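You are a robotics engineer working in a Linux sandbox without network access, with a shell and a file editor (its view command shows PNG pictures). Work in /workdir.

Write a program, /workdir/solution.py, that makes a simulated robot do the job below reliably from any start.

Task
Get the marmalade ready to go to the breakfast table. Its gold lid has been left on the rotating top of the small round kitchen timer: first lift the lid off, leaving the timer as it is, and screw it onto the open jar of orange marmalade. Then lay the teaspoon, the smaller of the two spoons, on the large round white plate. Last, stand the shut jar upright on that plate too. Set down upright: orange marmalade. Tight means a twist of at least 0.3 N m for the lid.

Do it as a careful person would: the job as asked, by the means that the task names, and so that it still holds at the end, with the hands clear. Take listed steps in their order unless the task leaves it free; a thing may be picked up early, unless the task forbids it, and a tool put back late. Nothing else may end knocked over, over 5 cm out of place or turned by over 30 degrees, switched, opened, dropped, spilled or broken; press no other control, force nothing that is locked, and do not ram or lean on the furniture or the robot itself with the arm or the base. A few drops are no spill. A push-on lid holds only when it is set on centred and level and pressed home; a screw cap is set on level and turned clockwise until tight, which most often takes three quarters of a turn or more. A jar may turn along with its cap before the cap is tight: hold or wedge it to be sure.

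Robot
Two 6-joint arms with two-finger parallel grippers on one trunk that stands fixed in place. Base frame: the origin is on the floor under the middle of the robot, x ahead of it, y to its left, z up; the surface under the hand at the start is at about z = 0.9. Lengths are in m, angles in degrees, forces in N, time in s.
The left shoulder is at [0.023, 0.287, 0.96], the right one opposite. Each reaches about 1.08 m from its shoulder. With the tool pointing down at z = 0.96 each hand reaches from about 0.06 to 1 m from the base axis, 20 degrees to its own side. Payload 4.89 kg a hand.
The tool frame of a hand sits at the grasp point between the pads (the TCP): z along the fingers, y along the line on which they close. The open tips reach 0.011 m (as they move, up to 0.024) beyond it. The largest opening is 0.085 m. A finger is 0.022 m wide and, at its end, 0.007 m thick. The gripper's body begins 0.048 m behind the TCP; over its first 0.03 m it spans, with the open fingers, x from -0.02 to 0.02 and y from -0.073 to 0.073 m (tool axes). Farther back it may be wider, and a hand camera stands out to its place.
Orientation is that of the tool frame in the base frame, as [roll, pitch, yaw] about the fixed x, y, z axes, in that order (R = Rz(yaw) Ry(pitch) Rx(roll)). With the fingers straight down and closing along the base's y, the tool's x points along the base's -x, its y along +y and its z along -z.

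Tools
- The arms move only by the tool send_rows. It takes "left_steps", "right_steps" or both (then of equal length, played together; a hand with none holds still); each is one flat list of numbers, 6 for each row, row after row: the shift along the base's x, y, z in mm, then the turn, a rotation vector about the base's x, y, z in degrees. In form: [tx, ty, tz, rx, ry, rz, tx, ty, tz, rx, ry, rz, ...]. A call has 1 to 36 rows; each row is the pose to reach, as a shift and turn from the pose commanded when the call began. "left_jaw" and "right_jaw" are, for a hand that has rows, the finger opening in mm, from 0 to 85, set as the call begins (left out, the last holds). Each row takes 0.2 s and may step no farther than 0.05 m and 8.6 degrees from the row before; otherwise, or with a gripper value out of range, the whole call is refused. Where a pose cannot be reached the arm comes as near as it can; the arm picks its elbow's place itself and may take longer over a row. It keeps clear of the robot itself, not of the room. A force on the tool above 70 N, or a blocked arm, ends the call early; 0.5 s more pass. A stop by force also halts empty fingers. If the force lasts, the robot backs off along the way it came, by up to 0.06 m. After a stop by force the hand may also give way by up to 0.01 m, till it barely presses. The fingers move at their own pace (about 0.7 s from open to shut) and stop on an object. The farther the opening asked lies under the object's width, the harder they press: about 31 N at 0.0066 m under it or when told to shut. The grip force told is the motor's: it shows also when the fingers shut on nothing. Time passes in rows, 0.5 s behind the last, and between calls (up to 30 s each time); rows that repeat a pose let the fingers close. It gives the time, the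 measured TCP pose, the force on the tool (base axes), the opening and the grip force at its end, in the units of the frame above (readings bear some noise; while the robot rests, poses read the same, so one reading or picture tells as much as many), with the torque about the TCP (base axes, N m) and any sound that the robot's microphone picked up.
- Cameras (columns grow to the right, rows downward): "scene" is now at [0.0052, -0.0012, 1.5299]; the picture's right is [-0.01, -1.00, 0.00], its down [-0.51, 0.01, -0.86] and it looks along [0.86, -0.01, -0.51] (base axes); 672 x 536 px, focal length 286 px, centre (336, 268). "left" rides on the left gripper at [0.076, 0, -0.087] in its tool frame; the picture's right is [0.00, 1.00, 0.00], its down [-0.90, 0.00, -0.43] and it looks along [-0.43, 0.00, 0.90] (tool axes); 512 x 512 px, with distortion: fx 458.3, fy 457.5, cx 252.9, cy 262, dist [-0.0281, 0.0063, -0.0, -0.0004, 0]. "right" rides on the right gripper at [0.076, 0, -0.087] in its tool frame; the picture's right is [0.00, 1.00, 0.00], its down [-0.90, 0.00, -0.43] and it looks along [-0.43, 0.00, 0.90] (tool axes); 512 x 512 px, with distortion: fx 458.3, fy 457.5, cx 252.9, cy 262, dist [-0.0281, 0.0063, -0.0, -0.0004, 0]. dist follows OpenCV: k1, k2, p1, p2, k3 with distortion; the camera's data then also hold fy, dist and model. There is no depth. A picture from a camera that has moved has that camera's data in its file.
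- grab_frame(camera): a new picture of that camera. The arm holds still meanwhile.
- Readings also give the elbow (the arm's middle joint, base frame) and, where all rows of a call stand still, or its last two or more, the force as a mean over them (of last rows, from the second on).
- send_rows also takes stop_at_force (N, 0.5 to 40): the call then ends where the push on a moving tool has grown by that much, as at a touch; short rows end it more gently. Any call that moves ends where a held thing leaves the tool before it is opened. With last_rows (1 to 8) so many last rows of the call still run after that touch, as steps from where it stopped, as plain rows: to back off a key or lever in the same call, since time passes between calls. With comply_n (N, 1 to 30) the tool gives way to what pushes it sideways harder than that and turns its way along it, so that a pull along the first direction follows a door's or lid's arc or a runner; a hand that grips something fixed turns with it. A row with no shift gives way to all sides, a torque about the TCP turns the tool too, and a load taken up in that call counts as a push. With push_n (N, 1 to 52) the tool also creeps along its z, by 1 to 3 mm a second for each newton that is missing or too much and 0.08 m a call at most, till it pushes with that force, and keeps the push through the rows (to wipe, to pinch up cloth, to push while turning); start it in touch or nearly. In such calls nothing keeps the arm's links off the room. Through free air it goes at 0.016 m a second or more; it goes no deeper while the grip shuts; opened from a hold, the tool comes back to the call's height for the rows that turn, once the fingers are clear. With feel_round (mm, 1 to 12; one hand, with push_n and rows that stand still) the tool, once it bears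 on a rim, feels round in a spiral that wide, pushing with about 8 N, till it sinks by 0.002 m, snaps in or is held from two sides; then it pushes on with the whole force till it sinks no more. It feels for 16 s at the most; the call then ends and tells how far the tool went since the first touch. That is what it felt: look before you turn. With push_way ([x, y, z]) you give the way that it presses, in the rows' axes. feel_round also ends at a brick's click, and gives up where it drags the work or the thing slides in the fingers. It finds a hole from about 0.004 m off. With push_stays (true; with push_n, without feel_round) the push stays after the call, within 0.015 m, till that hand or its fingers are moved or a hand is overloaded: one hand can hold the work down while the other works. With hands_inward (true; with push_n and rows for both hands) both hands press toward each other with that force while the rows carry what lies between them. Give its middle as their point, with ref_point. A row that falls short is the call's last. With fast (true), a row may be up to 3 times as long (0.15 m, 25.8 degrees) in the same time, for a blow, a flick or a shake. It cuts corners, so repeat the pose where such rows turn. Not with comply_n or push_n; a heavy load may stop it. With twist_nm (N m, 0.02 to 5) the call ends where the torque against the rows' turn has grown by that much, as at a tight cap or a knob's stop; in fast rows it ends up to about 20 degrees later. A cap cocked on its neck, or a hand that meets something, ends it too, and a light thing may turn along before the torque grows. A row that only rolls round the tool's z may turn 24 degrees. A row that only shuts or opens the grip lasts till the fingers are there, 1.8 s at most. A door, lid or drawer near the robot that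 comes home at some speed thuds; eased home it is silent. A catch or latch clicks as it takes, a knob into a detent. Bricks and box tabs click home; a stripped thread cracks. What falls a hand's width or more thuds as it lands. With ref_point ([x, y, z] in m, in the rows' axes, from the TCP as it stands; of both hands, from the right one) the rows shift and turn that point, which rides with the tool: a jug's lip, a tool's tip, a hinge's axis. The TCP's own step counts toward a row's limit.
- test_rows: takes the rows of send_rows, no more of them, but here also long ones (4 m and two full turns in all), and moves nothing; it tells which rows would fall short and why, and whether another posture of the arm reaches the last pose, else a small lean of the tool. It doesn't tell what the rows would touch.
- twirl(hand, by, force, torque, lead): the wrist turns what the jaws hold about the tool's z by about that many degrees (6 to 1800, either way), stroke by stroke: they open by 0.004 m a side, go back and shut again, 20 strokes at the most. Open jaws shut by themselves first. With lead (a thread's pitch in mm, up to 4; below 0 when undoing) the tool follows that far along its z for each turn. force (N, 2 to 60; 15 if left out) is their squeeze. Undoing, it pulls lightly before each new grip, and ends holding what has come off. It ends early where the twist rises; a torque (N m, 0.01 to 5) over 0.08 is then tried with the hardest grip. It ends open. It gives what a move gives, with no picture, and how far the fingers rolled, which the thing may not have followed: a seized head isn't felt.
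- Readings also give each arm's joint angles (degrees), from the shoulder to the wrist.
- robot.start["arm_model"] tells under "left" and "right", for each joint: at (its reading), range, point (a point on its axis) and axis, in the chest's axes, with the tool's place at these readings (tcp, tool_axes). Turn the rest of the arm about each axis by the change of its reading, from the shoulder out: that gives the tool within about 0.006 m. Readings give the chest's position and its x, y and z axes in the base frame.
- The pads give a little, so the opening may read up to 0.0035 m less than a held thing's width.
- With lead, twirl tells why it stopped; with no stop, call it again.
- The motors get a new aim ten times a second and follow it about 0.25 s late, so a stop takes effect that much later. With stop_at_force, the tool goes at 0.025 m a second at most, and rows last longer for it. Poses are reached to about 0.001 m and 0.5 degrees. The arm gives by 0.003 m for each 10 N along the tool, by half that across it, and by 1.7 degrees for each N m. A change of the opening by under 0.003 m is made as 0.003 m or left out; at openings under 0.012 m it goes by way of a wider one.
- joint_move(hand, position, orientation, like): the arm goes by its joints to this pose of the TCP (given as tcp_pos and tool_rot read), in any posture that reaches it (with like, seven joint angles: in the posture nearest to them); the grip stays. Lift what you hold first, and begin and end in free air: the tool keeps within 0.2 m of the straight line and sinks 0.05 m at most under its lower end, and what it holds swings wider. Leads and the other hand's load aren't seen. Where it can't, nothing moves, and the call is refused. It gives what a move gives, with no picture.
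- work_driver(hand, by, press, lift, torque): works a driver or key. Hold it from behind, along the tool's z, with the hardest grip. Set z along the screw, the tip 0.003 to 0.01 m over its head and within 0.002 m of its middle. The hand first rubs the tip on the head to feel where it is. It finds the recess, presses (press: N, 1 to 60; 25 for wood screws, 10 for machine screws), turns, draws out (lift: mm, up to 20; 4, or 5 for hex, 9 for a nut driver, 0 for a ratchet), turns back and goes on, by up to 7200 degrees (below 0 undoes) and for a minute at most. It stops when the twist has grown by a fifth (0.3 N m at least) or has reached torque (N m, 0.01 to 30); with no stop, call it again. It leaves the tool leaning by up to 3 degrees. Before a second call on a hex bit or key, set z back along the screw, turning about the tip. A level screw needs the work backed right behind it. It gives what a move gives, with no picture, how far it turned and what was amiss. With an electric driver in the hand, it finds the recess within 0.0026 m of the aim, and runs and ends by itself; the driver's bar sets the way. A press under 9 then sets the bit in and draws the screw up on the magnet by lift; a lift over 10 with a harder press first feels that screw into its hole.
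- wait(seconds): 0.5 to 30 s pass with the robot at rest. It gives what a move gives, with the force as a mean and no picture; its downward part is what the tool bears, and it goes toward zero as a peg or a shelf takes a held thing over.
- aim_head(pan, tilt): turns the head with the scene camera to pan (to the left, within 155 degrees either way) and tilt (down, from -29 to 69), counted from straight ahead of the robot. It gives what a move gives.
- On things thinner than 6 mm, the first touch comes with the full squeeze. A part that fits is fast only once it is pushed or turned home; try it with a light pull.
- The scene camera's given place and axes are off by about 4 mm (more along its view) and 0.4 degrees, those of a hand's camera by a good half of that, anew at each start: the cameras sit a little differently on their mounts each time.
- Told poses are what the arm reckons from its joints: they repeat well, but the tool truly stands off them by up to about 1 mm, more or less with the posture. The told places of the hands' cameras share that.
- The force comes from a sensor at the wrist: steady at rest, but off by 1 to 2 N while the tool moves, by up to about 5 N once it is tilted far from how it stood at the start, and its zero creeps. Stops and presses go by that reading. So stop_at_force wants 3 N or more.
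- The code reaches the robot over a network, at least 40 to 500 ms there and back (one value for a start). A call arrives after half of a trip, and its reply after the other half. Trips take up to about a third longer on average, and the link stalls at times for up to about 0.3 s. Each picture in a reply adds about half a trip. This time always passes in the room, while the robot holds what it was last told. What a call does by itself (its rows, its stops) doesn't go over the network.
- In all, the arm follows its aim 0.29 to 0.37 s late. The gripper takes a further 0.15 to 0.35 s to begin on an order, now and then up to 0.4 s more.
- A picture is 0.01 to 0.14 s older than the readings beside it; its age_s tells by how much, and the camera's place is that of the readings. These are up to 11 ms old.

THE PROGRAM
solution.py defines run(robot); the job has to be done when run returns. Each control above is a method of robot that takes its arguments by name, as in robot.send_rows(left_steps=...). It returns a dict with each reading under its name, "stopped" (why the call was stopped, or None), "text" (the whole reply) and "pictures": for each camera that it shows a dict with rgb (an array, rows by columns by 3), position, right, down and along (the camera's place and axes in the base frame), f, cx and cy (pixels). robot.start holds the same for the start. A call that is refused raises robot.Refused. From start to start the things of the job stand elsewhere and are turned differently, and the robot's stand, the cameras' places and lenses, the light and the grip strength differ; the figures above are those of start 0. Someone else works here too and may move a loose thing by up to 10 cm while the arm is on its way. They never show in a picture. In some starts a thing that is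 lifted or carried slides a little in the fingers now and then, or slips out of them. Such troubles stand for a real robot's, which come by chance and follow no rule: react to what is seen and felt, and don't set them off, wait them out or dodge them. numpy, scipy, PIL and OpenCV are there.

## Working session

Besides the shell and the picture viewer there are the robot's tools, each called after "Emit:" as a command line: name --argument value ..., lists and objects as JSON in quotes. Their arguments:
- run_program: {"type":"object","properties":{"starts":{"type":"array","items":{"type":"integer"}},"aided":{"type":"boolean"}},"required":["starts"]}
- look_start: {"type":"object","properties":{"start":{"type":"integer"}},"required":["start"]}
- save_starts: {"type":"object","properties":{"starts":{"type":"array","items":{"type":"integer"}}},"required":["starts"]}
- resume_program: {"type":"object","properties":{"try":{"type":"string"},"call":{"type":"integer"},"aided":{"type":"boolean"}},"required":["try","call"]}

Start 0 reads:
time: 0.0
left_tcp_pos: [0.5408, 0.1478, 1.139]
left_tool_rot: [-179.9, 0.1, 179.9]
left_contact_force: [0.0, 0.0, 0.0]
left_moment: [0.0, 0.0, 0.0]
left_grip_width: 0.0852
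left_grasp_force: 0.0
left_joint angles: [15.4, 5.9, 0.0, 84.4, 90.3, 90.0, 15.4]
left_elbow: [0.1001, 0.4021, 1.3831]
right_tcp_pos: [0.4994, -0.2546, 1.1964]
right_tool_rot: [-180.0, 0.0, 180.0]
right_contact_force: [0.0, 0.0, 0.0]
right_moment: [0.0, 0.0, 0.0]
right_grip_width: 0.0852
right_grasp_force: 0.0
right_joint angles: [4.0, -5.2, 0.0, 87.1, 81.9, 90.0, 4.0]
right_elbow: [0.0211, -0.4159, 1.3831]
chest position: [0.0, 0.0002, 0.96]
chest axes: [[1.0, -0.0002, 0.0], [0.0002, 1.0, 0.0], [0.0, 0.0, 1.0]]
head pan, tilt: [-0.7, 30.7]
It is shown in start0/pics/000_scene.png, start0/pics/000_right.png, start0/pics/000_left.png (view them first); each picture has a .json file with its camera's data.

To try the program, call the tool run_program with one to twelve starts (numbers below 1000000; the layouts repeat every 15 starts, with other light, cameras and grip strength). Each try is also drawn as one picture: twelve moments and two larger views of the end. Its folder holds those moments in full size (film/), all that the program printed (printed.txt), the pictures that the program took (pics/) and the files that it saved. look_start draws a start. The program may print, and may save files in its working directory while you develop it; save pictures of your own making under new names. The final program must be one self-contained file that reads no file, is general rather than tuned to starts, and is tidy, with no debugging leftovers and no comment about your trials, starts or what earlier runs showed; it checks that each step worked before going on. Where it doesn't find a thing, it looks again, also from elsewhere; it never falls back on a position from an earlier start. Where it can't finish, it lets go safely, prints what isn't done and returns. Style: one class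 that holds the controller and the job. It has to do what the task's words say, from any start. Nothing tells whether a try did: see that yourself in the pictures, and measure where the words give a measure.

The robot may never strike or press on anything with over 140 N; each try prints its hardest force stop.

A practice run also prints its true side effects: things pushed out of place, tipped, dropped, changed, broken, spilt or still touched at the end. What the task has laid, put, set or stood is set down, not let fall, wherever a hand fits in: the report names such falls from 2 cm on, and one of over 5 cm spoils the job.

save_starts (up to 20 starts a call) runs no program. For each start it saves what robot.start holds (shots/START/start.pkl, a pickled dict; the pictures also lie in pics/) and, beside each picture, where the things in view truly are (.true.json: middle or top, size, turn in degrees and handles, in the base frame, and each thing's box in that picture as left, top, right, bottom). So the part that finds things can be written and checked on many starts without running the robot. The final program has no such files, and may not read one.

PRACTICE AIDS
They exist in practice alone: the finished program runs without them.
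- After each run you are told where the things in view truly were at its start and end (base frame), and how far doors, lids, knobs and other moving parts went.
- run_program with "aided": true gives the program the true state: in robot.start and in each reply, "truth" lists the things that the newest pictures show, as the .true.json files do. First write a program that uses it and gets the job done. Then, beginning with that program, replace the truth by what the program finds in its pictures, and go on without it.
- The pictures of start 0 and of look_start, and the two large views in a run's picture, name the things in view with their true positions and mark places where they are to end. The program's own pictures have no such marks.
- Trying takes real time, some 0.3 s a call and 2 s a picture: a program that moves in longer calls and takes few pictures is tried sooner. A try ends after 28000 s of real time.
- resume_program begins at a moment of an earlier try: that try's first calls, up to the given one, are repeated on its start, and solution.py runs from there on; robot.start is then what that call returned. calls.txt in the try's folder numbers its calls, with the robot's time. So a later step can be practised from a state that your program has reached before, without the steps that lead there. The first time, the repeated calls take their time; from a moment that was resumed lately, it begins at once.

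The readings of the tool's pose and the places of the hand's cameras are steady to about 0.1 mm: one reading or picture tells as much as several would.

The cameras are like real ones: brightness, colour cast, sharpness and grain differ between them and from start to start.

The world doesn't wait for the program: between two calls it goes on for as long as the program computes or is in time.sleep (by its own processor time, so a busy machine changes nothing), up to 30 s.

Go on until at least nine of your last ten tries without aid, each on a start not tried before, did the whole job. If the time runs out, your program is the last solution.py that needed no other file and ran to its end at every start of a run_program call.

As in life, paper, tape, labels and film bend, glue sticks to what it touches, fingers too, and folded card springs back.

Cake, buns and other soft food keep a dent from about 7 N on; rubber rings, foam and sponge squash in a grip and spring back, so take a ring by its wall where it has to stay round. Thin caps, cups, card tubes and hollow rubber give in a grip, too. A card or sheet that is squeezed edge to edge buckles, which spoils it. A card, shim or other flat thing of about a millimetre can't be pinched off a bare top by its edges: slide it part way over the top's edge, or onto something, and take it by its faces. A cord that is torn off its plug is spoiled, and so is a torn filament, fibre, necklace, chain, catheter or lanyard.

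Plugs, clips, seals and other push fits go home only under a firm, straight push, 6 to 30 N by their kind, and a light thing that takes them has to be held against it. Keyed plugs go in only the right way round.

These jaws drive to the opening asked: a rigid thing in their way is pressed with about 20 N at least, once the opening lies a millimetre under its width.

```bash
cd /workdir; ls -laR . | head -50; cat start0/pics/*.json; nproc; python3 -c "import cv2, numpy, scipy; print(cv2.__version__, numpy.__version__, scipy.__version__)"; python3 --version
```

```text
.:
total 16
drwxr-xr-x  4 agent agent 4096 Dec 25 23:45 .
drwxr-xr-x 22 root  root  4096 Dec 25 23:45 ..
drwxr-xr-x  2 agent agent 4096 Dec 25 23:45 pics
drwxr-xr-x  3 agent agent 4096 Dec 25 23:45 start0

./pics:
total 8
drwxr-xr-x 2 agent agent 4096 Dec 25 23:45 .
drwxr-xr-x 4 agent agent 4096 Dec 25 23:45 ..

./start0:
total 12
drwxr-xr-x 3 agent agent 4096 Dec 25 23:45 .
drwxr-xr-x 4 agent agent 4096 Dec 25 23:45 ..
drwxr-xr-x 2 agent agent 4096 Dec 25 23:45 pics

./start0/pics:
total 1176
drwxr-xr-x 2 agent agent   4096 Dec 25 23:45 .
drwxr-xr-x 3 agent agent   4096 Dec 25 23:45 ..
-rw-r--r-- 1 agent agent    272 Jan  1  1970 000_left.json
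-rw-r--r-- 1 agent agent 341314 Jan  1  1970 000_left.png
-rw-r--r-- 1 agent agent    271 Jan  1  1970 000_right.json
-rw-r--r-- 1 agent agent 376761 Jan  1  1970 000_right.png
-rw-r--r-- 1 agent agent    199 Jan  1  1970 000_scene.json
-rw-r--r-- 1 agent agent 462366 Jan  1  1970 000_scene.png
{"position": [0.465, 0.1477, 1.2257], "right": [0.0007, 1.0, -0.0027], "down": [0.9024, 0.0005, 0.4308], "along": [0.4308, -0.0028, -0.9024], "f": 458.3, "cx": 252.9, "cy": 262.0, "fy": 457.5, "dist": [-0.0281, 0.0063, -0.0, -0.0004, 0], "model": "radial", "age_s": 0.038}{"position": [0.4245, -0.2548, 1.2828], "right": [0.0006, 1.0, -0.0013], "down": [0.9032, 0.0, 0.4293], "along": [0.4293, -0.0014, -0.9032], "f": 458.3, "cx": 252.9, "cy": 262.0, "fy": 457.5, "dist": [-0.0281, 0.0063, -0.0, -0.0004, 0], "model": "radial", "age_s": 0.032}{"position": [0.0052, -0.0012, 1.5299], "right": [-0.013, -0.9999, 0.0], "down": [-0.5104, 0.0066, -0.8599], "along": [0.8598, -0.0112, -0.5104], "f": 286.3, "cx": 336.0, "cy": 268.0, "age_s": 0.023}2
4.12.0 2.3.5 1.16.1
Python 3.13.15
```

View /workdir/start0/pics/000_scene.png

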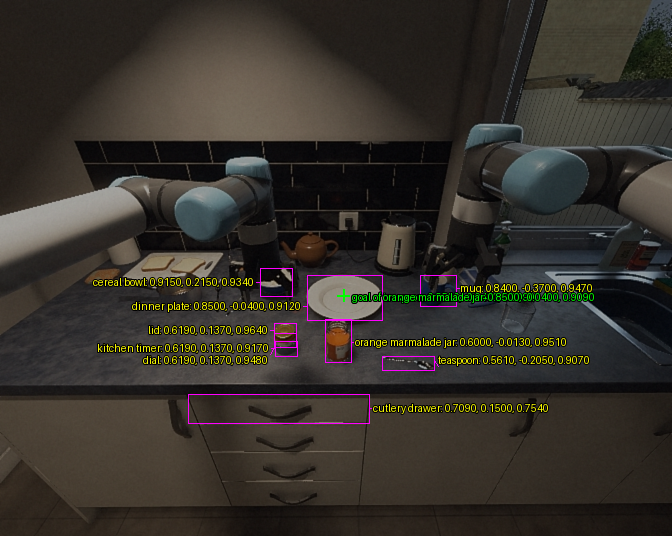

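View /workdir/start0/pics/000_right.png

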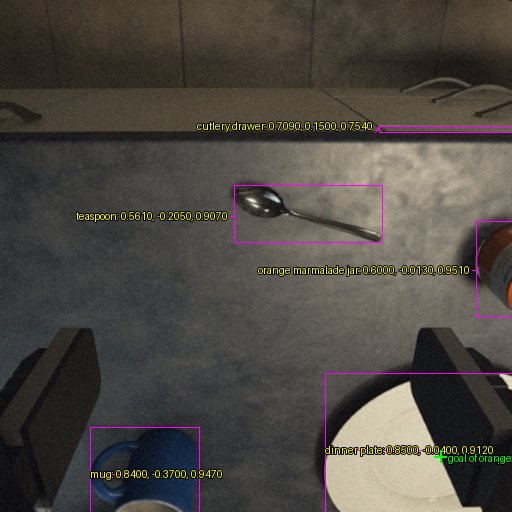

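View /workdir/start0/pics/000_left.png

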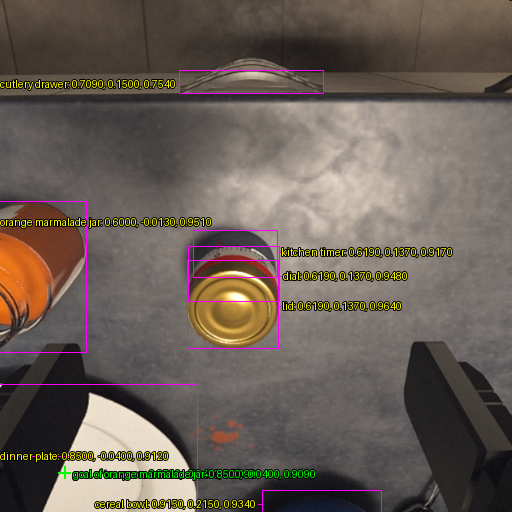

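Emit:
save_starts --starts '[0,1,2,3,4,5,6,7,8,9,10,11,12,13,14,15,16,17,18,19]'

```text
shots/0: start.pkl, pics/000_scene.true.json, pics/000_right.true.json, pics/000_left.true.json
shots/1: start.pkl, pics/000_scene.true.json, pics/000_right.true.json, pics/000_left.true.json
shots/2: start.pkl, pics/000_scene.true.json, pics/000_right.true.json, pics/000_left.true.json
shots/3: start.pkl, pics/000_scene.true.json, pics/000_right.true.json, pics/000_left.true.json
shots/4: start.pkl, pics/000_scene.true.json, pics/000_right.true.json, pics/000_left.true.json
shots/5: start.pkl, pics/000_scene.true.json, pics/000_right.true.json, pics/000_left.true.json
shots/6: start.pkl, pics/000_scene.true.json, pics/000_right.true.json, pics/000_left.true.json
shots/7: start.pkl, pics/000_scene.true.json, pics/000_right.true.json, pics/000_left.true.json
shots/8: start.pkl, pics/000_scene.true.json, pics/000_right.true.json, pics/000_left.true.json
shots/9: start.pkl, pics/000_scene.true.json, pics/000_right.true.json, pics/000_left.true.json
shots/10: start.pkl, pics/000_scene.true.json, pics/000_right.true.json, pics/000_left.true.json
shots/11: start.pkl, pics/000_scene.true.json, pics/000_right.true.json, pics/000_left.true.json
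shots/12: start.pkl, pics/000_scene.true.json, pics/000_right.true.json, pics/000_left.true.json
shots/13: start.pkl, pics/000_scene.true.json, pics/000_right.true.json, pics/000_left.true.json
shots/14: start.pkl, pics/000_scene.true.json, pics/000_right.true.json, pics/000_left.true.json
shots/15: start.pkl, pics/000_scene.true.json, pics/000_right.true.json, pics/000_left.true.json
shots/16: start.pkl, pics/000_scene.true.json, pics/000_right.true.json, pics/000_left.true.json
shots/17: start.pkl, pics/000_scene.true.json, pics/000_right.true.json, pics/000_left.true.json
shots/18: start.pkl, pics/000_scene.true.json, pics/000_right.true.json, pics/000_left.true.json
shots/19: start.pkl, pics/000_scene.true.json, pics/000_right.true.json, pics/000_left.true.json
```

```bash
cd /workdir; ls shots/0 shots/0/pics; cat shots/0/pics/000_scene.true.json; echo; python3 -c "
import pickle
s=pickle.load(open('shots/0/start.pkl','rb'))
for k,v in s.items():
    if k=='pictures':
        for c,p in v.items(): print(c,{a:(b if a!='rgb' else b.shape) for a,b in p.items()})
    else: print(k,repr(v))
"
```

```text
shots/0:
pics
start.pkl

shots/0/pics:
000_left.json
000_left.png
000_left.true.json
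000_right.json
000_right.png
000_right.true.json
000_scene.json
000_scene.png
000_scene.true.json
{"time_s": 0.0, "things": [{"name": "orange marmalade jar", "centre": [0.6, -0.013, 0.951], "size": [0.072, 0.072, 0.103], "yaw": 6.0, "tilt": 0, "foot_top_z": [0.9, 1.003], "box": [325, 319, 351, 362]}, {"name": "teaspoon", "centre": [0.561, -0.205, 0.907], "size": [0.14, 0.029, 0.014], "yaw": -109.0, "tilt": 0, "foot_top_z": [0.9, 0.914], "handles": [[0.567, -0.187, 0.907]], "box": [382, 356, 434, 370]}, {"name": "dinner plate", "centre": [0.85, -0.04, 0.912], "size": [0.27, 0.266, 0.025], "yaw": -90.0, "tilt": 0, "foot_top_z": [0.9, 0.925], "box": [307, 275, 382, 320]}, {"name": "kitchen timer", "centre": [0.619, 0.137, 0.917], "size": [0.062, 0.062, 0.034], "yaw": -70.0, "tilt": 0, "foot_top_z": [0.9, 0.934], "box": [275, 341, 297, 356]}, {"name": "lid", "centre": [0.619, 0.137, 0.964], "size": [0.061, 0.061, 0.014], "yaw": -70.0, "tilt": 0, "foot_top_z": [0.957, 0.971], "box": [274, 323, 296, 341]}, {"name": "dial", "centre": [0.619, 0.137, 0.948], "moves": "turns", "axis": [0.0, 0.0, -1.0], "pivot": [0.619, 0.137, 0.939], "now": 0.0, "shut_open": [0.0, 355.0], "box": [274, 333, 296, 347]}, {"name": "cutlery drawer", "centre": [0.709, 0.15, 0.754], "handles": [[0.486, 0.15, 0.775]], "moves": "slides", "axis": [-1.0, 0.0, 0.0], "now": 0.0, "shut_open": [0.0, 0.4], "box": [188, 394, 369, 423]}, {"name": "cereal bowl", "centre": [0.915, 0.215, 0.934], "size": [0.15, 0.148, 0.068], "yaw": -90.0, "tilt": 0, "foot_top_z": [0.9, 0.968], "box": [260, 268, 292, 296]}, {"name": "mug", "centre": [0.84, -0.37, 0.947], "size": [0.116, 0.078, 0.095], "yaw": -125.0, "tilt": 0, "foot_top_z": [0.9, 0.995], "handles": [[0.809, -0.414, 0.955]], "box": [420, 275, 456, 306]}]}
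stopped None
text 'time: 0.0\nleft_tcp_pos: [0.5408, 0.1478, 1.139]\nleft_tool_rot: [-179.9, 0.1, 179.9]\nleft_contact_force: [0.0, 0.0, 0.0]\nleft_moment: [0.0, 0.0, 0.0]\nleft_grip_width: 0.0852\nleft_grasp_force: 0.0\nleft_joint angles: [15.4, 5.9, 0.0, 84.4, 90.3, 90.0, 15.4]\nleft_elbow: [0.1001, 0.4021, 1.3831]\nright_tcp_pos: [0.4994, -0.2546, 1.1964]\nright_tool_rot: [-180.0, 0.0, 180.0]\nright_contact_force: [0.0, 0.0, 0.0]\nright_moment: [0.0, 0.0, 0.0]\nright_grip_width: 0.0852\nright_grasp_force: 0.0\nright_joint angles: [4.0, -5.2, 0.0, 87.1, 81.9, 90.0, 4.0]\nright_elbow: [0.0211, -0.4159, 1.3831]\nchest position: [0.0, 0.0002, 0.96]\nchest axes: [[1.0, -0.0002, 0.0], [0.0002, 1.0, 0.0], [0.0, 0.0, 1.0]]\nhead pan, tilt: [-0.7, 30.7]'
time 0.0
left_tcp_pos [0.5408, 0.1478, 1.139]
left_tool_rot [-179.9, 0.1, 179.9]
left_contact_force [0.0, 0.0, 0.0]
left_moment [0.0, 0.0, 0.0]
left_grip_width 0.0852
left_grasp_force 0.0
left_joint angles [15.4, 5.9, 0.0, 84.4, 90.3, 90.0, 15.4]
left_elbow [0.1001, 0.4021, 1.3831]
right_tcp_pos [0.4994, -0.2546, 1.1964]
right_tool_rot [-180.0, 0.0, 180.0]
right_contact_force [0.0, 0.0, 0.0]
right_moment [0.0, 0.0, 0.0]
right_grip_width 0.0852
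right_grasp_force 0.0
right_joint angles [4.0, -5.2, 0.0, 87.1, 81.9, 90.0, 4.0]
right_elbow [0.0211, -0.4159, 1.3831]
chest position [0.0, 0.0002, 0.96]
chest axes [[1.0, -0.0002, 0.0], [0.0002, 1.0, 0.0], [0.0, 0.0, 1.0]]
head pan, tilt [-0.7, 30.7]
scene {'position': array([ 5.2000e-03, -1.2000e-03,  1.5299e+00]), 'right': array([-0.013 , -0.9999,  0.    ]), 'down': array([-0.5104,  0.0066, -0.8599]), 'along': array([ 0.8598, -0.0112, -0.5104]), 'f': 286.3, 'cx': 336.0, 'cy': 268.0, 'age_s': 0.023, 'rgb': (536, 672, 3)}
right {'position': array([ 0.4245, -0.2548,  1.2828]), 'right': array([ 6.0e-04,  1.0e+00, -1.3e-03]), 'down': array([0.9032, 0.    , 0.4293]), 'along': array([ 0.4293, -0.0014, -0.9032]), 'f': 458.3, 'cx': 252.9, 'cy': 262.0, 'fy': 457.5, 'dist': array([-0.0281,  0.0063, -0.    , -0.0004,  0.    ]), 'model': 'radial', 'age_s': 0.032, 'rgb': (512, 512, 3)}
left {'position': array([0.465 , 0.1477, 1.2257]), 'right': array([ 7.0e-04,  1.0e+00, -2.7e-03]), 'down': array([9.024e-01, 5.000e-04, 4.308e-01]), 'along': array([ 0.4308, -0.0028, -0.9024]), 'f': 458.3, 'cx': 252.9, 'cy': 262.0, 'fy': 457.5, 'dist': array([-0.0281,  0.0063, -0.    , -0.0004,  0.    ]), 'model': 'radial', 'age_s': 0.038, 'rgb': (512, 512, 3)}
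arm_model {'left': {'at': [15.45, 5.86, 0.0, 84.4, 90.35, 89.95, 15.41], 'range': [[-170.0, 170.0], [-95.0, 112.0], [0.0, 0.0], [2.0, 164.0], [-66.0, 273.0], [-170.0, 170.0], [-175.0, 175.0]], 'point': [[0.06, 0.42, 0.0], [0.0232, 0.287, 0.0], [0.0232, 0.287, 0.0], [0.1, 0.4017, 0.4228], [0.4778, 0.2973, 0.421], [0.444, 0.1749, 0.421], [0.5405, 0.1481, 0.3212]], 'axis': [[0.0, 0.0, -1.0], [0.2663, 0.9639, 0.0], [0.0, 0.0, 0.0], [0.2663, 0.9639, 0.0], [-0.2663, -0.9639, 0.0], [0.9639, -0.2663, 0.0016], [-0.0013, 0.0012, 1.0]], 'slides': [False, False, False, False, False, False, False], 'tcp': [0.5407, 0.1479, 0.1791], 'tool_axes': [[-1.0, 0.0007, -0.0013], [0.0007, 1.0, -0.0012], [0.0013, -0.0012, -1.0]]}, 'right': {'at': [4.03, -5.16, 0.0, 87.08, 81.91, 89.99, 4.04], 'range': [[-170.0, 170.0], [-95.0, 112.0], [0.0, 0.0], [2.0, 164.0], [-66.0, 273.0], [-170.0, 170.0], [-175.0, 175.0]], 'point': [[0.06, -0.42, 0.0], [0.0503, -0.2823, 0.0], [0.0503, -0.2823, 0.0], [0.0214, -0.4157, 0.4233], [0.4086, -0.3884, 0.4783], [0.3997, -0.2618, 0.4783], [0.4994, -0.2547, 0.3783]], 'axis': [[0.0, 0.0, 1.0], [-0.0702, 0.9975, 0.0], [0.0, 0.0, 0.0], [-0.0702, 0.9975, 0.0], [0.0702, -0.9975, 0.0], [-0.9975, -0.0702, 0.0003], [-0.0003, 0.0002, -1.0]], 'slides': [False, False, False, False, False, False, False], 'tcp': [0.4993, -0.2547, 0.2363], 'tool_axes': [[-1.0, 0.0003, 0.0003], [0.0003, 1.0, 0.0002], [-0.0003, 0.0002, -1.0]]}}
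```

```bash
cd /workdir; cat > ov.py <<'E'
import json,pickle,numpy as np,cv2
for i in range(20):
    s=pickle.load(open(f'shots/{i}/start.pkl','rb'))
    th={}
    for c in ['scene','left','right']:
        for t in json.load(open(f'shots/{i}/pics/000_{c}.true.json'))['things']: th[t['name']]=t
    print('---',i,s['left_tcp_pos'],s['right_tcp_pos'],s['chest position'],s['head pan, tilt'],s['pictures']['scene']['f'])
    for n,t in th.items():
        if n in('cutlery drawer',): continue
        print('  ',n,t['centre'],t.get('size'),t.get('yaw'),t.get('tilt'),t.get('foot_top_z'),t.get('handles',''),t.get('now',''))
ims=[]
for i in range(20):
    im=cv2.imread(f'shots/{i}/pics/000_scene.png')
    im=im[200:430,130:560].copy()
    cv2.putText(im,str(i),(5,20),0,0.7,(0,255,0),2)
    ims.append(cv2.resize(im,None,fx=1.5,fy=1.5,interpolation=cv2.INTER_CUBIC))
ims.append(ims[0]*0)
cv2.imwrite('/tmp/a.png',np.vstack([np.hstack(ims[r*3:r*3+3]) for r in range(3)]))
cv2.imwrite('/tmp/b.png',np.vstack([np.hstack(ims[r*3:r*3+3]) for r in range(3,7)]))
E
python3 ov.py
```

```text
--- 0 [0.5408, 0.1478, 1.139] [0.4994, -0.2546, 1.1964] [0.0, 0.0002, 0.96] [-0.7, 30.7] 286.3
   orange marmalade jar [0.6, -0.013, 0.951] [0.072, 0.072, 0.103] 6.0 0 [0.9, 1.003]  
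   teaspoon [0.561, -0.205, 0.907] [0.14, 0.029, 0.014] -109.0 0 [0.9, 0.914] [[0.567, -0.187, 0.907]] 
   dinner plate [0.85, -0.04, 0.912] [0.27, 0.266, 0.025] -90.0 0 [0.9, 0.925]  
   kitchen timer [0.619, 0.137, 0.917] [0.062, 0.062, 0.034] -70.0 0 [0.9, 0.934]  
   lid [0.619, 0.137, 0.964] [0.061, 0.061, 0.014] -70.0 0 [0.957, 0.971]  
   dial [0.619, 0.137, 0.948] None None None None  0.0
   cereal bowl [0.915, 0.215, 0.934] [0.15, 0.148, 0.068] -90.0 0 [0.9, 0.968]  
   mug [0.84, -0.37, 0.947] [0.116, 0.078, 0.095] -125.0 0 [0.9, 0.995] [[0.809, -0.414, 0.955]] 
--- 1 [0.5175, 0.2148, 1.2087] [0.5271, -0.1909, 1.1463] [0.0, 0.0002, 0.9599] [5.9, 42.9] 300.5
   orange marmalade jar [0.596, 0.056, 0.951] [0.072, 0.072, 0.103] -51.0 0 [0.9, 1.003]  
   teaspoon [0.609, -0.226, 0.907] [0.14, 0.029, 0.014] -115.0 0 [0.9, 0.914] [[0.617, -0.208, 0.907]] 
   dinner plate [0.807, 0.04, 0.912] [0.27, 0.266, 0.025] 90.0 0 [0.9, 0.925]  
   kitchen timer [0.659, 0.302, 0.917] [0.062, 0.062, 0.034] -100.0 0 [0.9, 0.934]  
   lid [0.659, 0.302, 0.964] [0.061, 0.061, 0.014] -100.0 0 [0.957, 0.971]  
   dial [0.659, 0.302, 0.948] None None None None  0.0
   mug [0.79, -0.27, 0.947] [0.116, 0.078, 0.095] -125.0 0 [0.9, 0.995] [[0.759, -0.314, 0.955]] 
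   tumbler [0.65, -0.47, 0.946] [0.08, 0.078, 0.092] -90.0 0 [0.9, 0.992]  
--- 2 [0.5154, 0.2205, 1.1806] [0.599, -0.2033, 1.138] [-0.0002, 0.0001, 0.9602] [8.5, 42.1] 291.8
   orange marmalade jar [0.576, -0.028, 0.951] [0.072, 0.072, 0.103] -76.0 0 [0.9, 1.003]  
   teaspoon [0.632, -0.275, 0.907] [0.14, 0.029, 0.014] -179.0 0 [0.9, 0.914] [[0.651, -0.275, 0.907]] 
   dinner plate [0.85, 0.01, 0.912] [0.27, 0.266, 0.025] -90.0 0 [0.9, 0.925]  
   kitchen timer [0.709, 0.227, 0.917] [0.062, 0.062, 0.034] 62.0 0 [0.9, 0.934]  
   lid [0.709, 0.227, 0.964] [0.061, 0.061, 0.014] 62.0 0 [0.957, 0.971]  
   dial [0.709, 0.227, 0.948] None None None None  0.0
   mug [0.84, -0.32, 0.947] [0.116, 0.078, 0.095] -125.0 0 [0.9, 0.995] [[0.809, -0.364, 0.955]] 
   tumbler [0.7, -0.52, 0.946] [0.08, 0.078, 0.092] -90.0 0 [0.9, 0.992]  
--- 3 [0.5053, 0.2423, 1.191] [0.4458, -0.1627, 1.2071] [-0.0001, -0.0, 0.9601] [-3.3, 42.5] 254.4
   orange marmalade jar [0.555, -0.029, 0.951] [0.072, 0.072, 0.103] 153.0 0 [0.9, 1.003]  
   teaspoon [0.597, -0.22, 0.907] [0.14, 0.029, 0.014] 46.0 0 [0.9, 0.914] [[0.584, -0.234, 0.907]] 
   dinner plate [0.8, 0.01, 0.912] [0.27, 0.266, 0.025] -90.0 0 [0.9, 0.925]  
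   kitchen timer [0.54, 0.231, 0.917] [0.062, 0.062, 0.034] -23.0 0 [0.9, 0.934]  
   lid [0.54, 0.231, 0.964] [0.061, 0.061, 0.014] -23.0 0 [0.957, 0.971]  
   dial [0.54, 0.231, 0.948] None None None None  0.0
   cereal bowl [0.865, 0.265, 0.934] [0.15, 0.148, 0.068] -90.0 0 [0.9, 0.968]  
--- 4 [0.5731, 0.1566, 1.1458] [0.5009, -0.2529, 1.2382] [-0.0002, -0.0001, 0.9599] [2.4, 38.0] 300.7
   orange marmalade jar [0.594, -0.023, 0.951] [0.072, 0.072, 0.103] 14.0 0 [0.9, 1.003]  
   teaspoon [0.57, -0.265, 0.907] [0.14, 0.029, 0.014] 134.0 0 [0.9, 0.914] [[0.583, -0.279, 0.907]] 
   dinner plate [0.85, -0.04, 0.912] [0.27, 0.266, 0.025] -90.0 0 [0.9, 0.925]  
   kitchen timer [0.675, 0.235, 0.917] [0.062, 0.062, 0.034] 143.0 0 [0.9, 0.934]  
   lid [0.675, 0.235, 0.964] [0.061, 0.061, 0.014] 143.0 0 [0.957, 0.971]  
   dial [0.675, 0.235, 0.948] None None None None  0.0
   cereal bowl [0.915, 0.215, 0.934] [0.15, 0.148, 0.068] -90.0 0 [0.9, 0.968]  
   spoon [0.855, 0.335, 0.909] [0.189, 0.039, 0.018] -16.0 0 [0.9, 0.918] [[0.83, 0.342, 0.908]] 
--- 5 [0.5507, 0.2318, 1.1686] [0.5182, -0.2146, 1.161] [0.0001, 0.0001, 0.9601] [-7.2, 44.7] 272.9
   orange marmalade jar [0.484, -0.084, 0.951] [0.072, 0.072, 0.103] -122.0 0 [0.9, 1.003]  
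   teaspoon [0.566, -0.103, 0.907] [0.14, 0.029, 0.014] -90.0 0 [0.9, 0.914] [[0.566, -0.084, 0.907]] 
   dinner plate [0.75, -0.04, 0.912] [0.27, 0.266, 0.025] -90.0 0 [0.9, 0.925]  
   kitchen timer [0.493, 0.117, 0.917] [0.062, 0.062, 0.034] -146.0 0 [0.9, 0.934]  
   lid [0.493, 0.117, 0.964] [0.061, 0.061, 0.014] -146.0 0 [0.957, 0.971]  
   dial [0.493, 0.117, 0.948] None None None None  0.0
   mug [0.74, -0.37, 0.947] [0.116, 0.078, 0.095] -125.0 0 [0.9, 0.995] [[0.709, -0.414, 0.955]] 
   cereal bowl [0.815, 0.215, 0.934] [0.15, 0.148, 0.068] -90.0 0 [0.9, 0.968]  
   spoon [0.755, 0.335, 0.909] [0.189, 0.039, 0.018] -16.0 0 [0.9, 0.918] [[0.73, 0.342, 0.908]] 
   fork [0.775, 0.425, 0.911] [0.195, 0.025, 0.022] 18.0 0 [0.9, 0.922] [[0.749, 0.416, 0.907]] 
   tumbler [0.6, -0.57, 0.946] [0.08, 0.078, 0.092] -90.0 0 [0.9, 0.992]  
--- 6 [0.5015, 0.2521, 1.1731] [0.4454, -0.1628, 1.2316] [0.0001, -0.0001, 0.96] [4.1, 38.9] 323.6
   orange marmalade jar [0.572, 0.012, 0.951] [0.072, 0.072, 0.103] -131.0 0 [0.9, 1.003]  
   teaspoon [0.646, -0.27, 0.907] [0.14, 0.029, 0.014] 118.0 0 [0.9, 0.914] [[0.655, -0.287, 0.907]] 
   dinner plate [0.85, 0.01, 0.912] [0.27, 0.266, 0.025] -90.0 0 [0.9, 0.925]  
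   kitchen timer [0.719, 0.273, 0.917] [0.062, 0.062, 0.034] -64.0 0 [0.9, 0.934]  
   lid [0.719, 0.273, 0.964] [0.061, 0.061, 0.014] -65.0 0 [0.957, 0.971]  
   dial [0.719, 0.273, 0.948] None None None None  0.0
--- 7 [0.5255, 0.3538, 1.1618] [0.525, -0.1968, 1.2059] [-0.0001, -0.0, 0.9599] [5.9, 39.9] 298.8
   orange marmalade jar [0.471, 0.079, 0.951] [0.072, 0.072, 0.103] 73.0 0 [0.9, 1.003]  
   teaspoon [0.481, -0.085, 0.907] [0.14, 0.029, 0.014] 40.0 0 [0.9, 0.914] [[0.466, -0.098, 0.907]] 
   dinner plate [0.717, -0.017, 0.912] [0.27, 0.266, 0.025] 87.0 0 [0.9, 0.925]  
   kitchen timer [0.609, 0.324, 0.917] [0.062, 0.062, 0.034] 60.0 0 [0.9, 0.934]  
   lid [0.609, 0.324, 0.964] [0.061, 0.061, 0.014] 60.0 0 [0.957, 0.971]  
   dial [0.609, 0.324, 0.948] None None None None  0.0
   mug [0.74, -0.27, 0.947] [0.116, 0.078, 0.095] -125.0 0 [0.9, 0.995] [[0.709, -0.314, 0.955]] 
   spoon [0.755, 0.435, 0.909] [0.189, 0.039, 0.018] -16.0 0 [0.9, 0.918] [[0.73, 0.442, 0.908]] 
   cereal bowl [0.815, 0.315, 0.934] [0.15, 0.148, 0.068] -90.0 0 [0.9, 0.968]  
   tumbler [0.6, -0.47, 0.946] [0.08, 0.078, 0.092] -90.0 0 [0.9, 0.992]  
   fork [0.775, 0.525, 0.911] [0.195, 0.025, 0.022] 18.0 0 [0.9, 0.922] [[0.749, 0.516, 0.907]] 
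--- 8 [0.5218, 0.2051, 1.1647] [0.5317, -0.1771, 1.17] [-0.0002, -0.0002, 0.9601] [9.0, 32.9] 323.5
   orange marmalade jar [0.585, 0.029, 0.951] [0.072, 0.072, 0.103] -118.0 0 [0.9, 1.003]  
   teaspoon [0.697, -0.206, 0.907] [0.14, 0.029, 0.014] 119.0 0 [0.9, 0.914] [[0.706, -0.223, 0.907]] 
   dinner plate [0.85, 0.06, 0.912] [0.27, 0.266, 0.025] -90.0 0 [0.9, 0.925]  
   kitchen timer [0.756, 0.274, 0.917] [0.062, 0.062, 0.034] 95.0 0 [0.9, 0.934]  
   lid [0.756, 0.274, 0.964] [0.061, 0.061, 0.014] 95.0 0 [0.957, 0.971]  
   dial [0.756, 0.274, 0.948] None None None None  0.0
   mug [0.84, -0.27, 0.947] [0.116, 0.078, 0.095] -125.0 0 [0.9, 0.995] [[0.809, -0.314, 0.955]] 
   tumbler [0.7, -0.47, 0.946] [0.08, 0.078, 0.092] -90.0 0 [0.9, 0.992]  
--- 9 [0.5034, 0.247, 1.1352] [0.5909, -0.3071, 1.1767] [0.0001, -0.0001, 0.96] [-4.6, 40.3] 269.8
   orange marmalade jar [0.545, 0.013, 0.951] [0.072, 0.072, 0.103] -72.0 0 [0.9, 1.003]  
   teaspoon [0.538, -0.17, 0.907] [0.14, 0.029, 0.014] -80.0 0 [0.9, 0.914] [[0.534, -0.151, 0.907]] 
   dinner plate [0.788, -0.048, 0.912] [0.27, 0.266, 0.025] 5.0 0 [0.9, 0.925]  
   kitchen timer [0.68, 0.225, 0.917] [0.062, 0.062, 0.034] 75.0 0 [0.9, 0.934]  
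   lid [0.68, 0.225, 0.964] [0.061, 0.061, 0.014] 75.0 0 [0.957, 0.971]  
   dial [0.68, 0.225, 0.948] None None None None  0.0
   mug [0.95, -0.418, 0.947] [0.116, 0.078, 0.095] -90.0 0 [0.9, 0.995] [[0.95, -0.472, 0.955]] 
   tumbler [0.65, -0.52, 0.946] [0.08, 0.078, 0.092] -90.0 0 [0.9, 0.992]  
   cereal bowl [0.865, 0.265, 0.934] [0.15, 0.148, 0.068] -90.0 0 [0.9, 0.968]  
   dish brush [0.78, -0.55, 0.92] [0.25, 0.05, 0.039] -82.0 0 [0.9, 0.939] [[0.77, -0.486, 0.913]] 
   spoon [0.805, 0.385, 0.909] [0.189, 0.039, 0.018] -16.0 0 [0.9, 0.918] [[0.78, 0.392, 0.908]] 
   kettle switch [0.953, -0.276, 0.938] None None None None [[0.949, -0.278, 0.942]] 0.0
--- 10 [0.4662, 0.3113, 1.1815] [0.528, -0.1877, 1.1872] [0.0001, 0.0, 0.9601] [7.2, 46.6] 259.8
   orange marmalade jar [0.499, 0.128, 0.951] [0.072, 0.072, 0.103] 5.0 0 [0.9, 1.003]  
   teaspoon [0.45, -0.196, 0.907] [0.14, 0.029, 0.014] -69.0 0 [0.9, 0.914] [[0.443, -0.178, 0.907]] 
   dinner plate [0.75, 0.06, 0.912] [0.27, 0.266, 0.025] -90.0 0 [0.9, 0.925]  
   kitchen timer [0.44, 0.299, 0.917] [0.062, 0.062, 0.034] -82.0 0 [0.9, 0.934]  
   lid [0.44, 0.299, 0.964] [0.061, 0.061, 0.014] -82.0 0 [0.957, 0.971]  
   dial [0.44, 0.299, 0.948] None None None None  0.0
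   mug [0.74, -0.27, 0.947] [0.116, 0.078, 0.095] -125.0 0 [0.9, 0.995] [[0.709, -0.314, 0.955]] 
   tumbler [0.6, -0.47, 0.946] [0.08, 0.078, 0.092] -90.0 0 [0.9, 0.992]  
   cereal bowl [0.815, 0.315, 0.934] [0.15, 0.148, 0.068] -90.0 0 [0.9, 0.968]  
   spoon [0.755, 0.435, 0.909] [0.189, 0.039, 0.018] -16.0 0 [0.9, 0.918] [[0.73, 0.442, 0.908]] 
--- 11 [0.521, 0.2075, 1.1996] [0.5743, -0.2046, 1.1652] [-0.0, -0.0001, 0.9599] [5.0, 42.1] 289.8
   orange marmalade jar [0.577, 0.009, 0.951] [0.072, 0.072, 0.103] -8.0 0 [0.9, 1.003]  
   teaspoon [0.556, -0.243, 0.907] [0.14, 0.029, 0.014] 75.0 0 [0.9, 0.914] [[0.551, -0.262, 0.907]] 
   dinner plate [0.8, 0.01, 0.912] [0.27, 0.266, 0.025] -90.0 0 [0.9, 0.925]  
   kitchen timer [0.493, 0.21, 0.917] [0.062, 0.062, 0.034] -141.0 0 [0.9, 0.934]  
   lid [0.493, 0.21, 0.964] [0.061, 0.061, 0.014] -141.0 0 [0.957, 0.971]  
   dial [0.493, 0.21, 0.948] None None None None  0.0
   mug [0.79, -0.32, 0.947] [0.116, 0.078, 0.095] -125.0 0 [0.9, 0.995] [[0.759, -0.364, 0.955]] 
   tumbler [0.65, -0.52, 0.946] [0.08, 0.078, 0.092] -90.0 0 [0.9, 0.992]  
   cereal bowl [0.865, 0.265, 0.934] [0.15, 0.148, 0.068] -90.0 0 [0.9, 0.968]  
   kettle switch [0.953, -0.276, 0.938] None None None None [[0.949, -0.278, 0.942]] 0.0
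--- 12 [0.5205, 0.2082, 1.2143] [0.5025, -0.2475, 1.1748] [-0.0001, -0.0001, 0.96] [3.6, 31.6] 270.5
   orange marmalade jar [0.576, 0.048, 0.951] [0.072, 0.072, 0.103] -15.0 0 [0.9, 1.003]  
   teaspoon [0.796, -0.164, 0.907] [0.14, 0.029, 0.014] 8.0 0 [0.9, 0.914] [[0.777, -0.167, 0.907]] 
   dinner plate [0.852, 0.021, 0.912] [0.27, 0.266, 0.025] 91.0 0 [0.9, 0.925]  
   kitchen timer [0.619, 0.174, 0.917] [0.062, 0.062, 0.034] 120.0 0 [0.9, 0.934]  
   lid [0.619, 0.174, 0.964] [0.061, 0.061, 0.014] 120.0 0 [0.957, 0.971]  
   dial [0.619, 0.174, 0.948] None None None None  0.0
   tumbler [0.7, -0.52, 0.946] [0.08, 0.078, 0.092] -90.0 0 [0.9, 0.992]  
   mug [0.84, -0.32, 0.947] [0.116, 0.078, 0.095] -125.0 0 [0.9, 0.995] [[0.809, -0.364, 0.955]] 
--- 13 [0.5126, 0.2275, 1.1729] [0.4393, -0.1793, 1.2318] [0.0002, 0.0002, 0.9599] [4.4, 48.6] 319.0
   orange marmalade jar [0.51, 0.019, 0.951] [0.072, 0.072, 0.103] 31.0 0 [0.9, 1.003]  
   teaspoon [0.598, -0.178, 0.907] [0.14, 0.029, 0.014] -168.0 0 [0.9, 0.914] [[0.617, -0.174, 0.907]] 
   dinner plate [0.8, 0.01, 0.912] [0.27, 0.266, 0.025] -90.0 0 [0.9, 0.925]  
   kitchen timer [0.65, 0.244, 0.917] [0.062, 0.062, 0.034] -118.0 0 [0.9, 0.934]  
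   lid [0.65, 0.244, 0.964] [0.061, 0.061, 0.014] -118.0 0 [0.957, 0.971]  
   dial [0.65, 0.244, 0.948] None None None None  0.0
   cereal bowl [0.865, 0.265, 0.934] [0.15, 0.148, 0.068] -90.0 0 [0.9, 0.968]  
   spoon [0.805, 0.385, 0.909] [0.189, 0.039, 0.018] -16.0 0 [0.9, 0.918] [[0.78, 0.392, 0.908]] 
--- 14 [0.4946, 0.264, 1.1756] [0.502, -0.2494, 1.1748] [0.0, -0.0001, 0.9598] [-6.0, 33.1] 265.0
   orange marmalade jar [0.573, 0.029, 0.951] [0.072, 0.072, 0.103] 114.0 0 [0.9, 1.003]  
   teaspoon [0.612, -0.234, 0.907] [0.14, 0.029, 0.014] -72.0 0 [0.9, 0.914] [[0.606, -0.216, 0.907]] 
   dinner plate [0.876, 0.026, 0.912] [0.27, 0.266, 0.025] 180.0 0 [0.9, 0.925]  
   kitchen timer [0.792, 0.261, 0.917] [0.062, 0.062, 0.034] -170.0 0 [0.9, 0.934]  
   lid [0.792, 0.261, 0.964] [0.061, 0.061, 0.014] -170.0 0 [0.957, 0.971]  
   dial [0.792, 0.261, 0.948] None None None None  0.0
   tumbler [0.7, -0.52, 0.946] [0.08, 0.078, 0.092] -90.0 0 [0.9, 0.992]  
   mug [0.84, -0.32, 0.947] [0.116, 0.078, 0.095] -125.0 0 [0.9, 0.995] [[0.809, -0.364, 0.955]] 
--- 15 [0.4526, 0.1408, 1.2301] [0.4835, -0.2838, 1.1747] [-0.0001, 0.0, 0.9598] [5.6, 39.1] 275.9
   orange marmalade jar [0.6, -0.013, 0.951] [0.072, 0.072, 0.103] 6.0 0 [0.9, 1.003]  
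   teaspoon [0.561, -0.205, 0.907] [0.14, 0.029, 0.014] -109.0 0 [0.9, 0.914] [[0.567, -0.187, 0.907]] 
   dinner plate [0.85, -0.04, 0.912] [0.27, 0.266, 0.025] -90.0 0 [0.9, 0.925]  
   kitchen timer [0.619, 0.137, 0.917] [0.062, 0.062, 0.034] -70.0 0 [0.9, 0.934]  
   lid [0.619, 0.137, 0.964] [0.061, 0.061, 0.014] -70.0 0 [0.957, 0.971]  
   dial [0.619, 0.137, 0.948] None None None None  0.0
   tumbler [0.7, -0.57, 0.946] [0.08, 0.078, 0.092] -90.0 0 [0.9, 0.992]  
   mug [0.84, -0.37, 0.947] [0.116, 0.078, 0.095] -125.0 0 [0.9, 0.995] [[0.809, -0.414, 0.955]] 
--- 16 [0.4773, 0.2935, 1.2062] [0.4457, -0.1622, 1.2208] [0.0001, 0.0, 0.9601] [9.1, 51.1] 251.5
   orange marmalade jar [0.596, 0.056, 0.951] [0.072, 0.072, 0.103] -51.0 0 [0.9, 1.003]  
   teaspoon [0.609, -0.226, 0.907] [0.14, 0.029, 0.014] -115.0 0 [0.9, 0.914] [[0.617, -0.208, 0.907]] 
   dinner plate [0.807, 0.04, 0.912] [0.27, 0.266, 0.025] 90.0 0 [0.9, 0.925]  
   kitchen timer [0.659, 0.302, 0.917] [0.062, 0.062, 0.034] -100.0 0 [0.9, 0.934]  
   lid [0.659, 0.302, 0.964] [0.061, 0.061, 0.014] -100.0 0 [0.957, 0.971]  
   dial [0.659, 0.302, 0.948] None None None None  0.0
--- 17 [0.5277, 0.1896, 1.2014] [0.4859, -0.2795, 1.1874] [-0.0, 0.0001, 0.96] [6.0, 31.7] 304.0
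   orange marmalade jar [0.576, -0.028, 0.951] [0.072, 0.072, 0.103] -76.0 0 [0.9, 1.003]  
   teaspoon [0.632, -0.275, 0.907] [0.14, 0.029, 0.014] -179.0 0 [0.9, 0.914] [[0.651, -0.275, 0.907]] 
   dinner plate [0.85, 0.01, 0.912] [0.27, 0.266, 0.025] -90.0 0 [0.9, 0.925]  
   kitchen timer [0.709, 0.227, 0.917] [0.062, 0.062, 0.034] 62.0 0 [0.9, 0.934]  
   lid [0.709, 0.227, 0.964] [0.061, 0.061, 0.014] 62.0 0 [0.957, 0.971]  
   dial [0.709, 0.227, 0.948] None None None None  0.0
   tumbler [0.7, -0.52, 0.946] [0.08, 0.078, 0.092] -90.0 0 [0.9, 0.992]  
   mug [0.84, -0.32, 0.947] [0.116, 0.078, 0.095] -125.0 0 [0.9, 0.995] [[0.809, -0.364, 0.955]] 
--- 18 [0.5785, 0.2475, 1.1423] [0.4484, -0.1564, 1.2051] [0.0, -0.0001, 0.96] [-1.0, 33.1] 295.6
   orange marmalade jar [0.555, -0.029, 0.951] [0.072, 0.072, 0.103] 153.0 0 [0.9, 1.003]  
   teaspoon [0.597, -0.22, 0.907] [0.14, 0.029, 0.014] 46.0 0 [0.9, 0.914] [[0.584, -0.234, 0.907]] 
   dinner plate [0.8, 0.01, 0.912] [0.27, 0.266, 0.025] -90.0 0 [0.9, 0.925]  
   kitchen timer [0.54, 0.231, 0.917] [0.062, 0.062, 0.034] -23.0 0 [0.9, 0.934]  
   lid [0.54, 0.231, 0.964] [0.061, 0.061, 0.014] -23.0 0 [0.957, 0.971]  
   dial [0.54, 0.231, 0.948] None None None None  0.0
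   cereal bowl [0.865, 0.265, 0.934] [0.15, 0.148, 0.068] -90.0 0 [0.9, 0.968]  
   spoon [0.805, 0.385, 0.909] [0.189, 0.039, 0.018] -16.0 0 [0.9, 0.918] [[0.78, 0.392, 0.908]] 
   fork [0.825, 0.475, 0.911] [0.195, 0.025, 0.022] 18.0 0 [0.9, 0.922] [[0.799, 0.467, 0.907]] 
--- 19 [0.5245, 0.1969, 1.1399] [0.5198, -0.2098, 1.2083] [-0.0, 0.0, 0.96] [-3.4, 41.5] 282.5
   orange marmalade jar [0.594, -0.023, 0.951] [0.072, 0.072, 0.103] 14.0 0 [0.9, 1.003]  
   teaspoon [0.57, -0.265, 0.907] [0.14, 0.029, 0.014] 134.0 0 [0.9, 0.914] [[0.583, -0.279, 0.907]] 
   dinner plate [0.85, -0.04, 0.912] [0.27, 0.266, 0.025] -90.0 0 [0.9, 0.925]  
   kitchen timer [0.675, 0.235, 0.917] [0.062, 0.062, 0.034] 143.0 0 [0.9, 0.934]  
   lid [0.675, 0.235, 0.964] [0.061, 0.061, 0.014] 143.0 0 [0.957, 0.971]  
   dial [0.675, 0.235, 0.948] None None None None  0.0
   cereal bowl [0.915, 0.215, 0.934] [0.15, 0.148, 0.068] -90.0 0 [0.9, 0.968]  
   spoon [0.855, 0.335, 0.909] [0.189, 0.039, 0.018] -16.0 0 [0.9, 0.918] [[0.83, 0.342, 0.908]] 
   mug [0.84, -0.37, 0.947] [0.116, 0.078, 0.095] -125.0 0 [0.9, 0.995] [[0.809, -0.414, 0.955]] 
```

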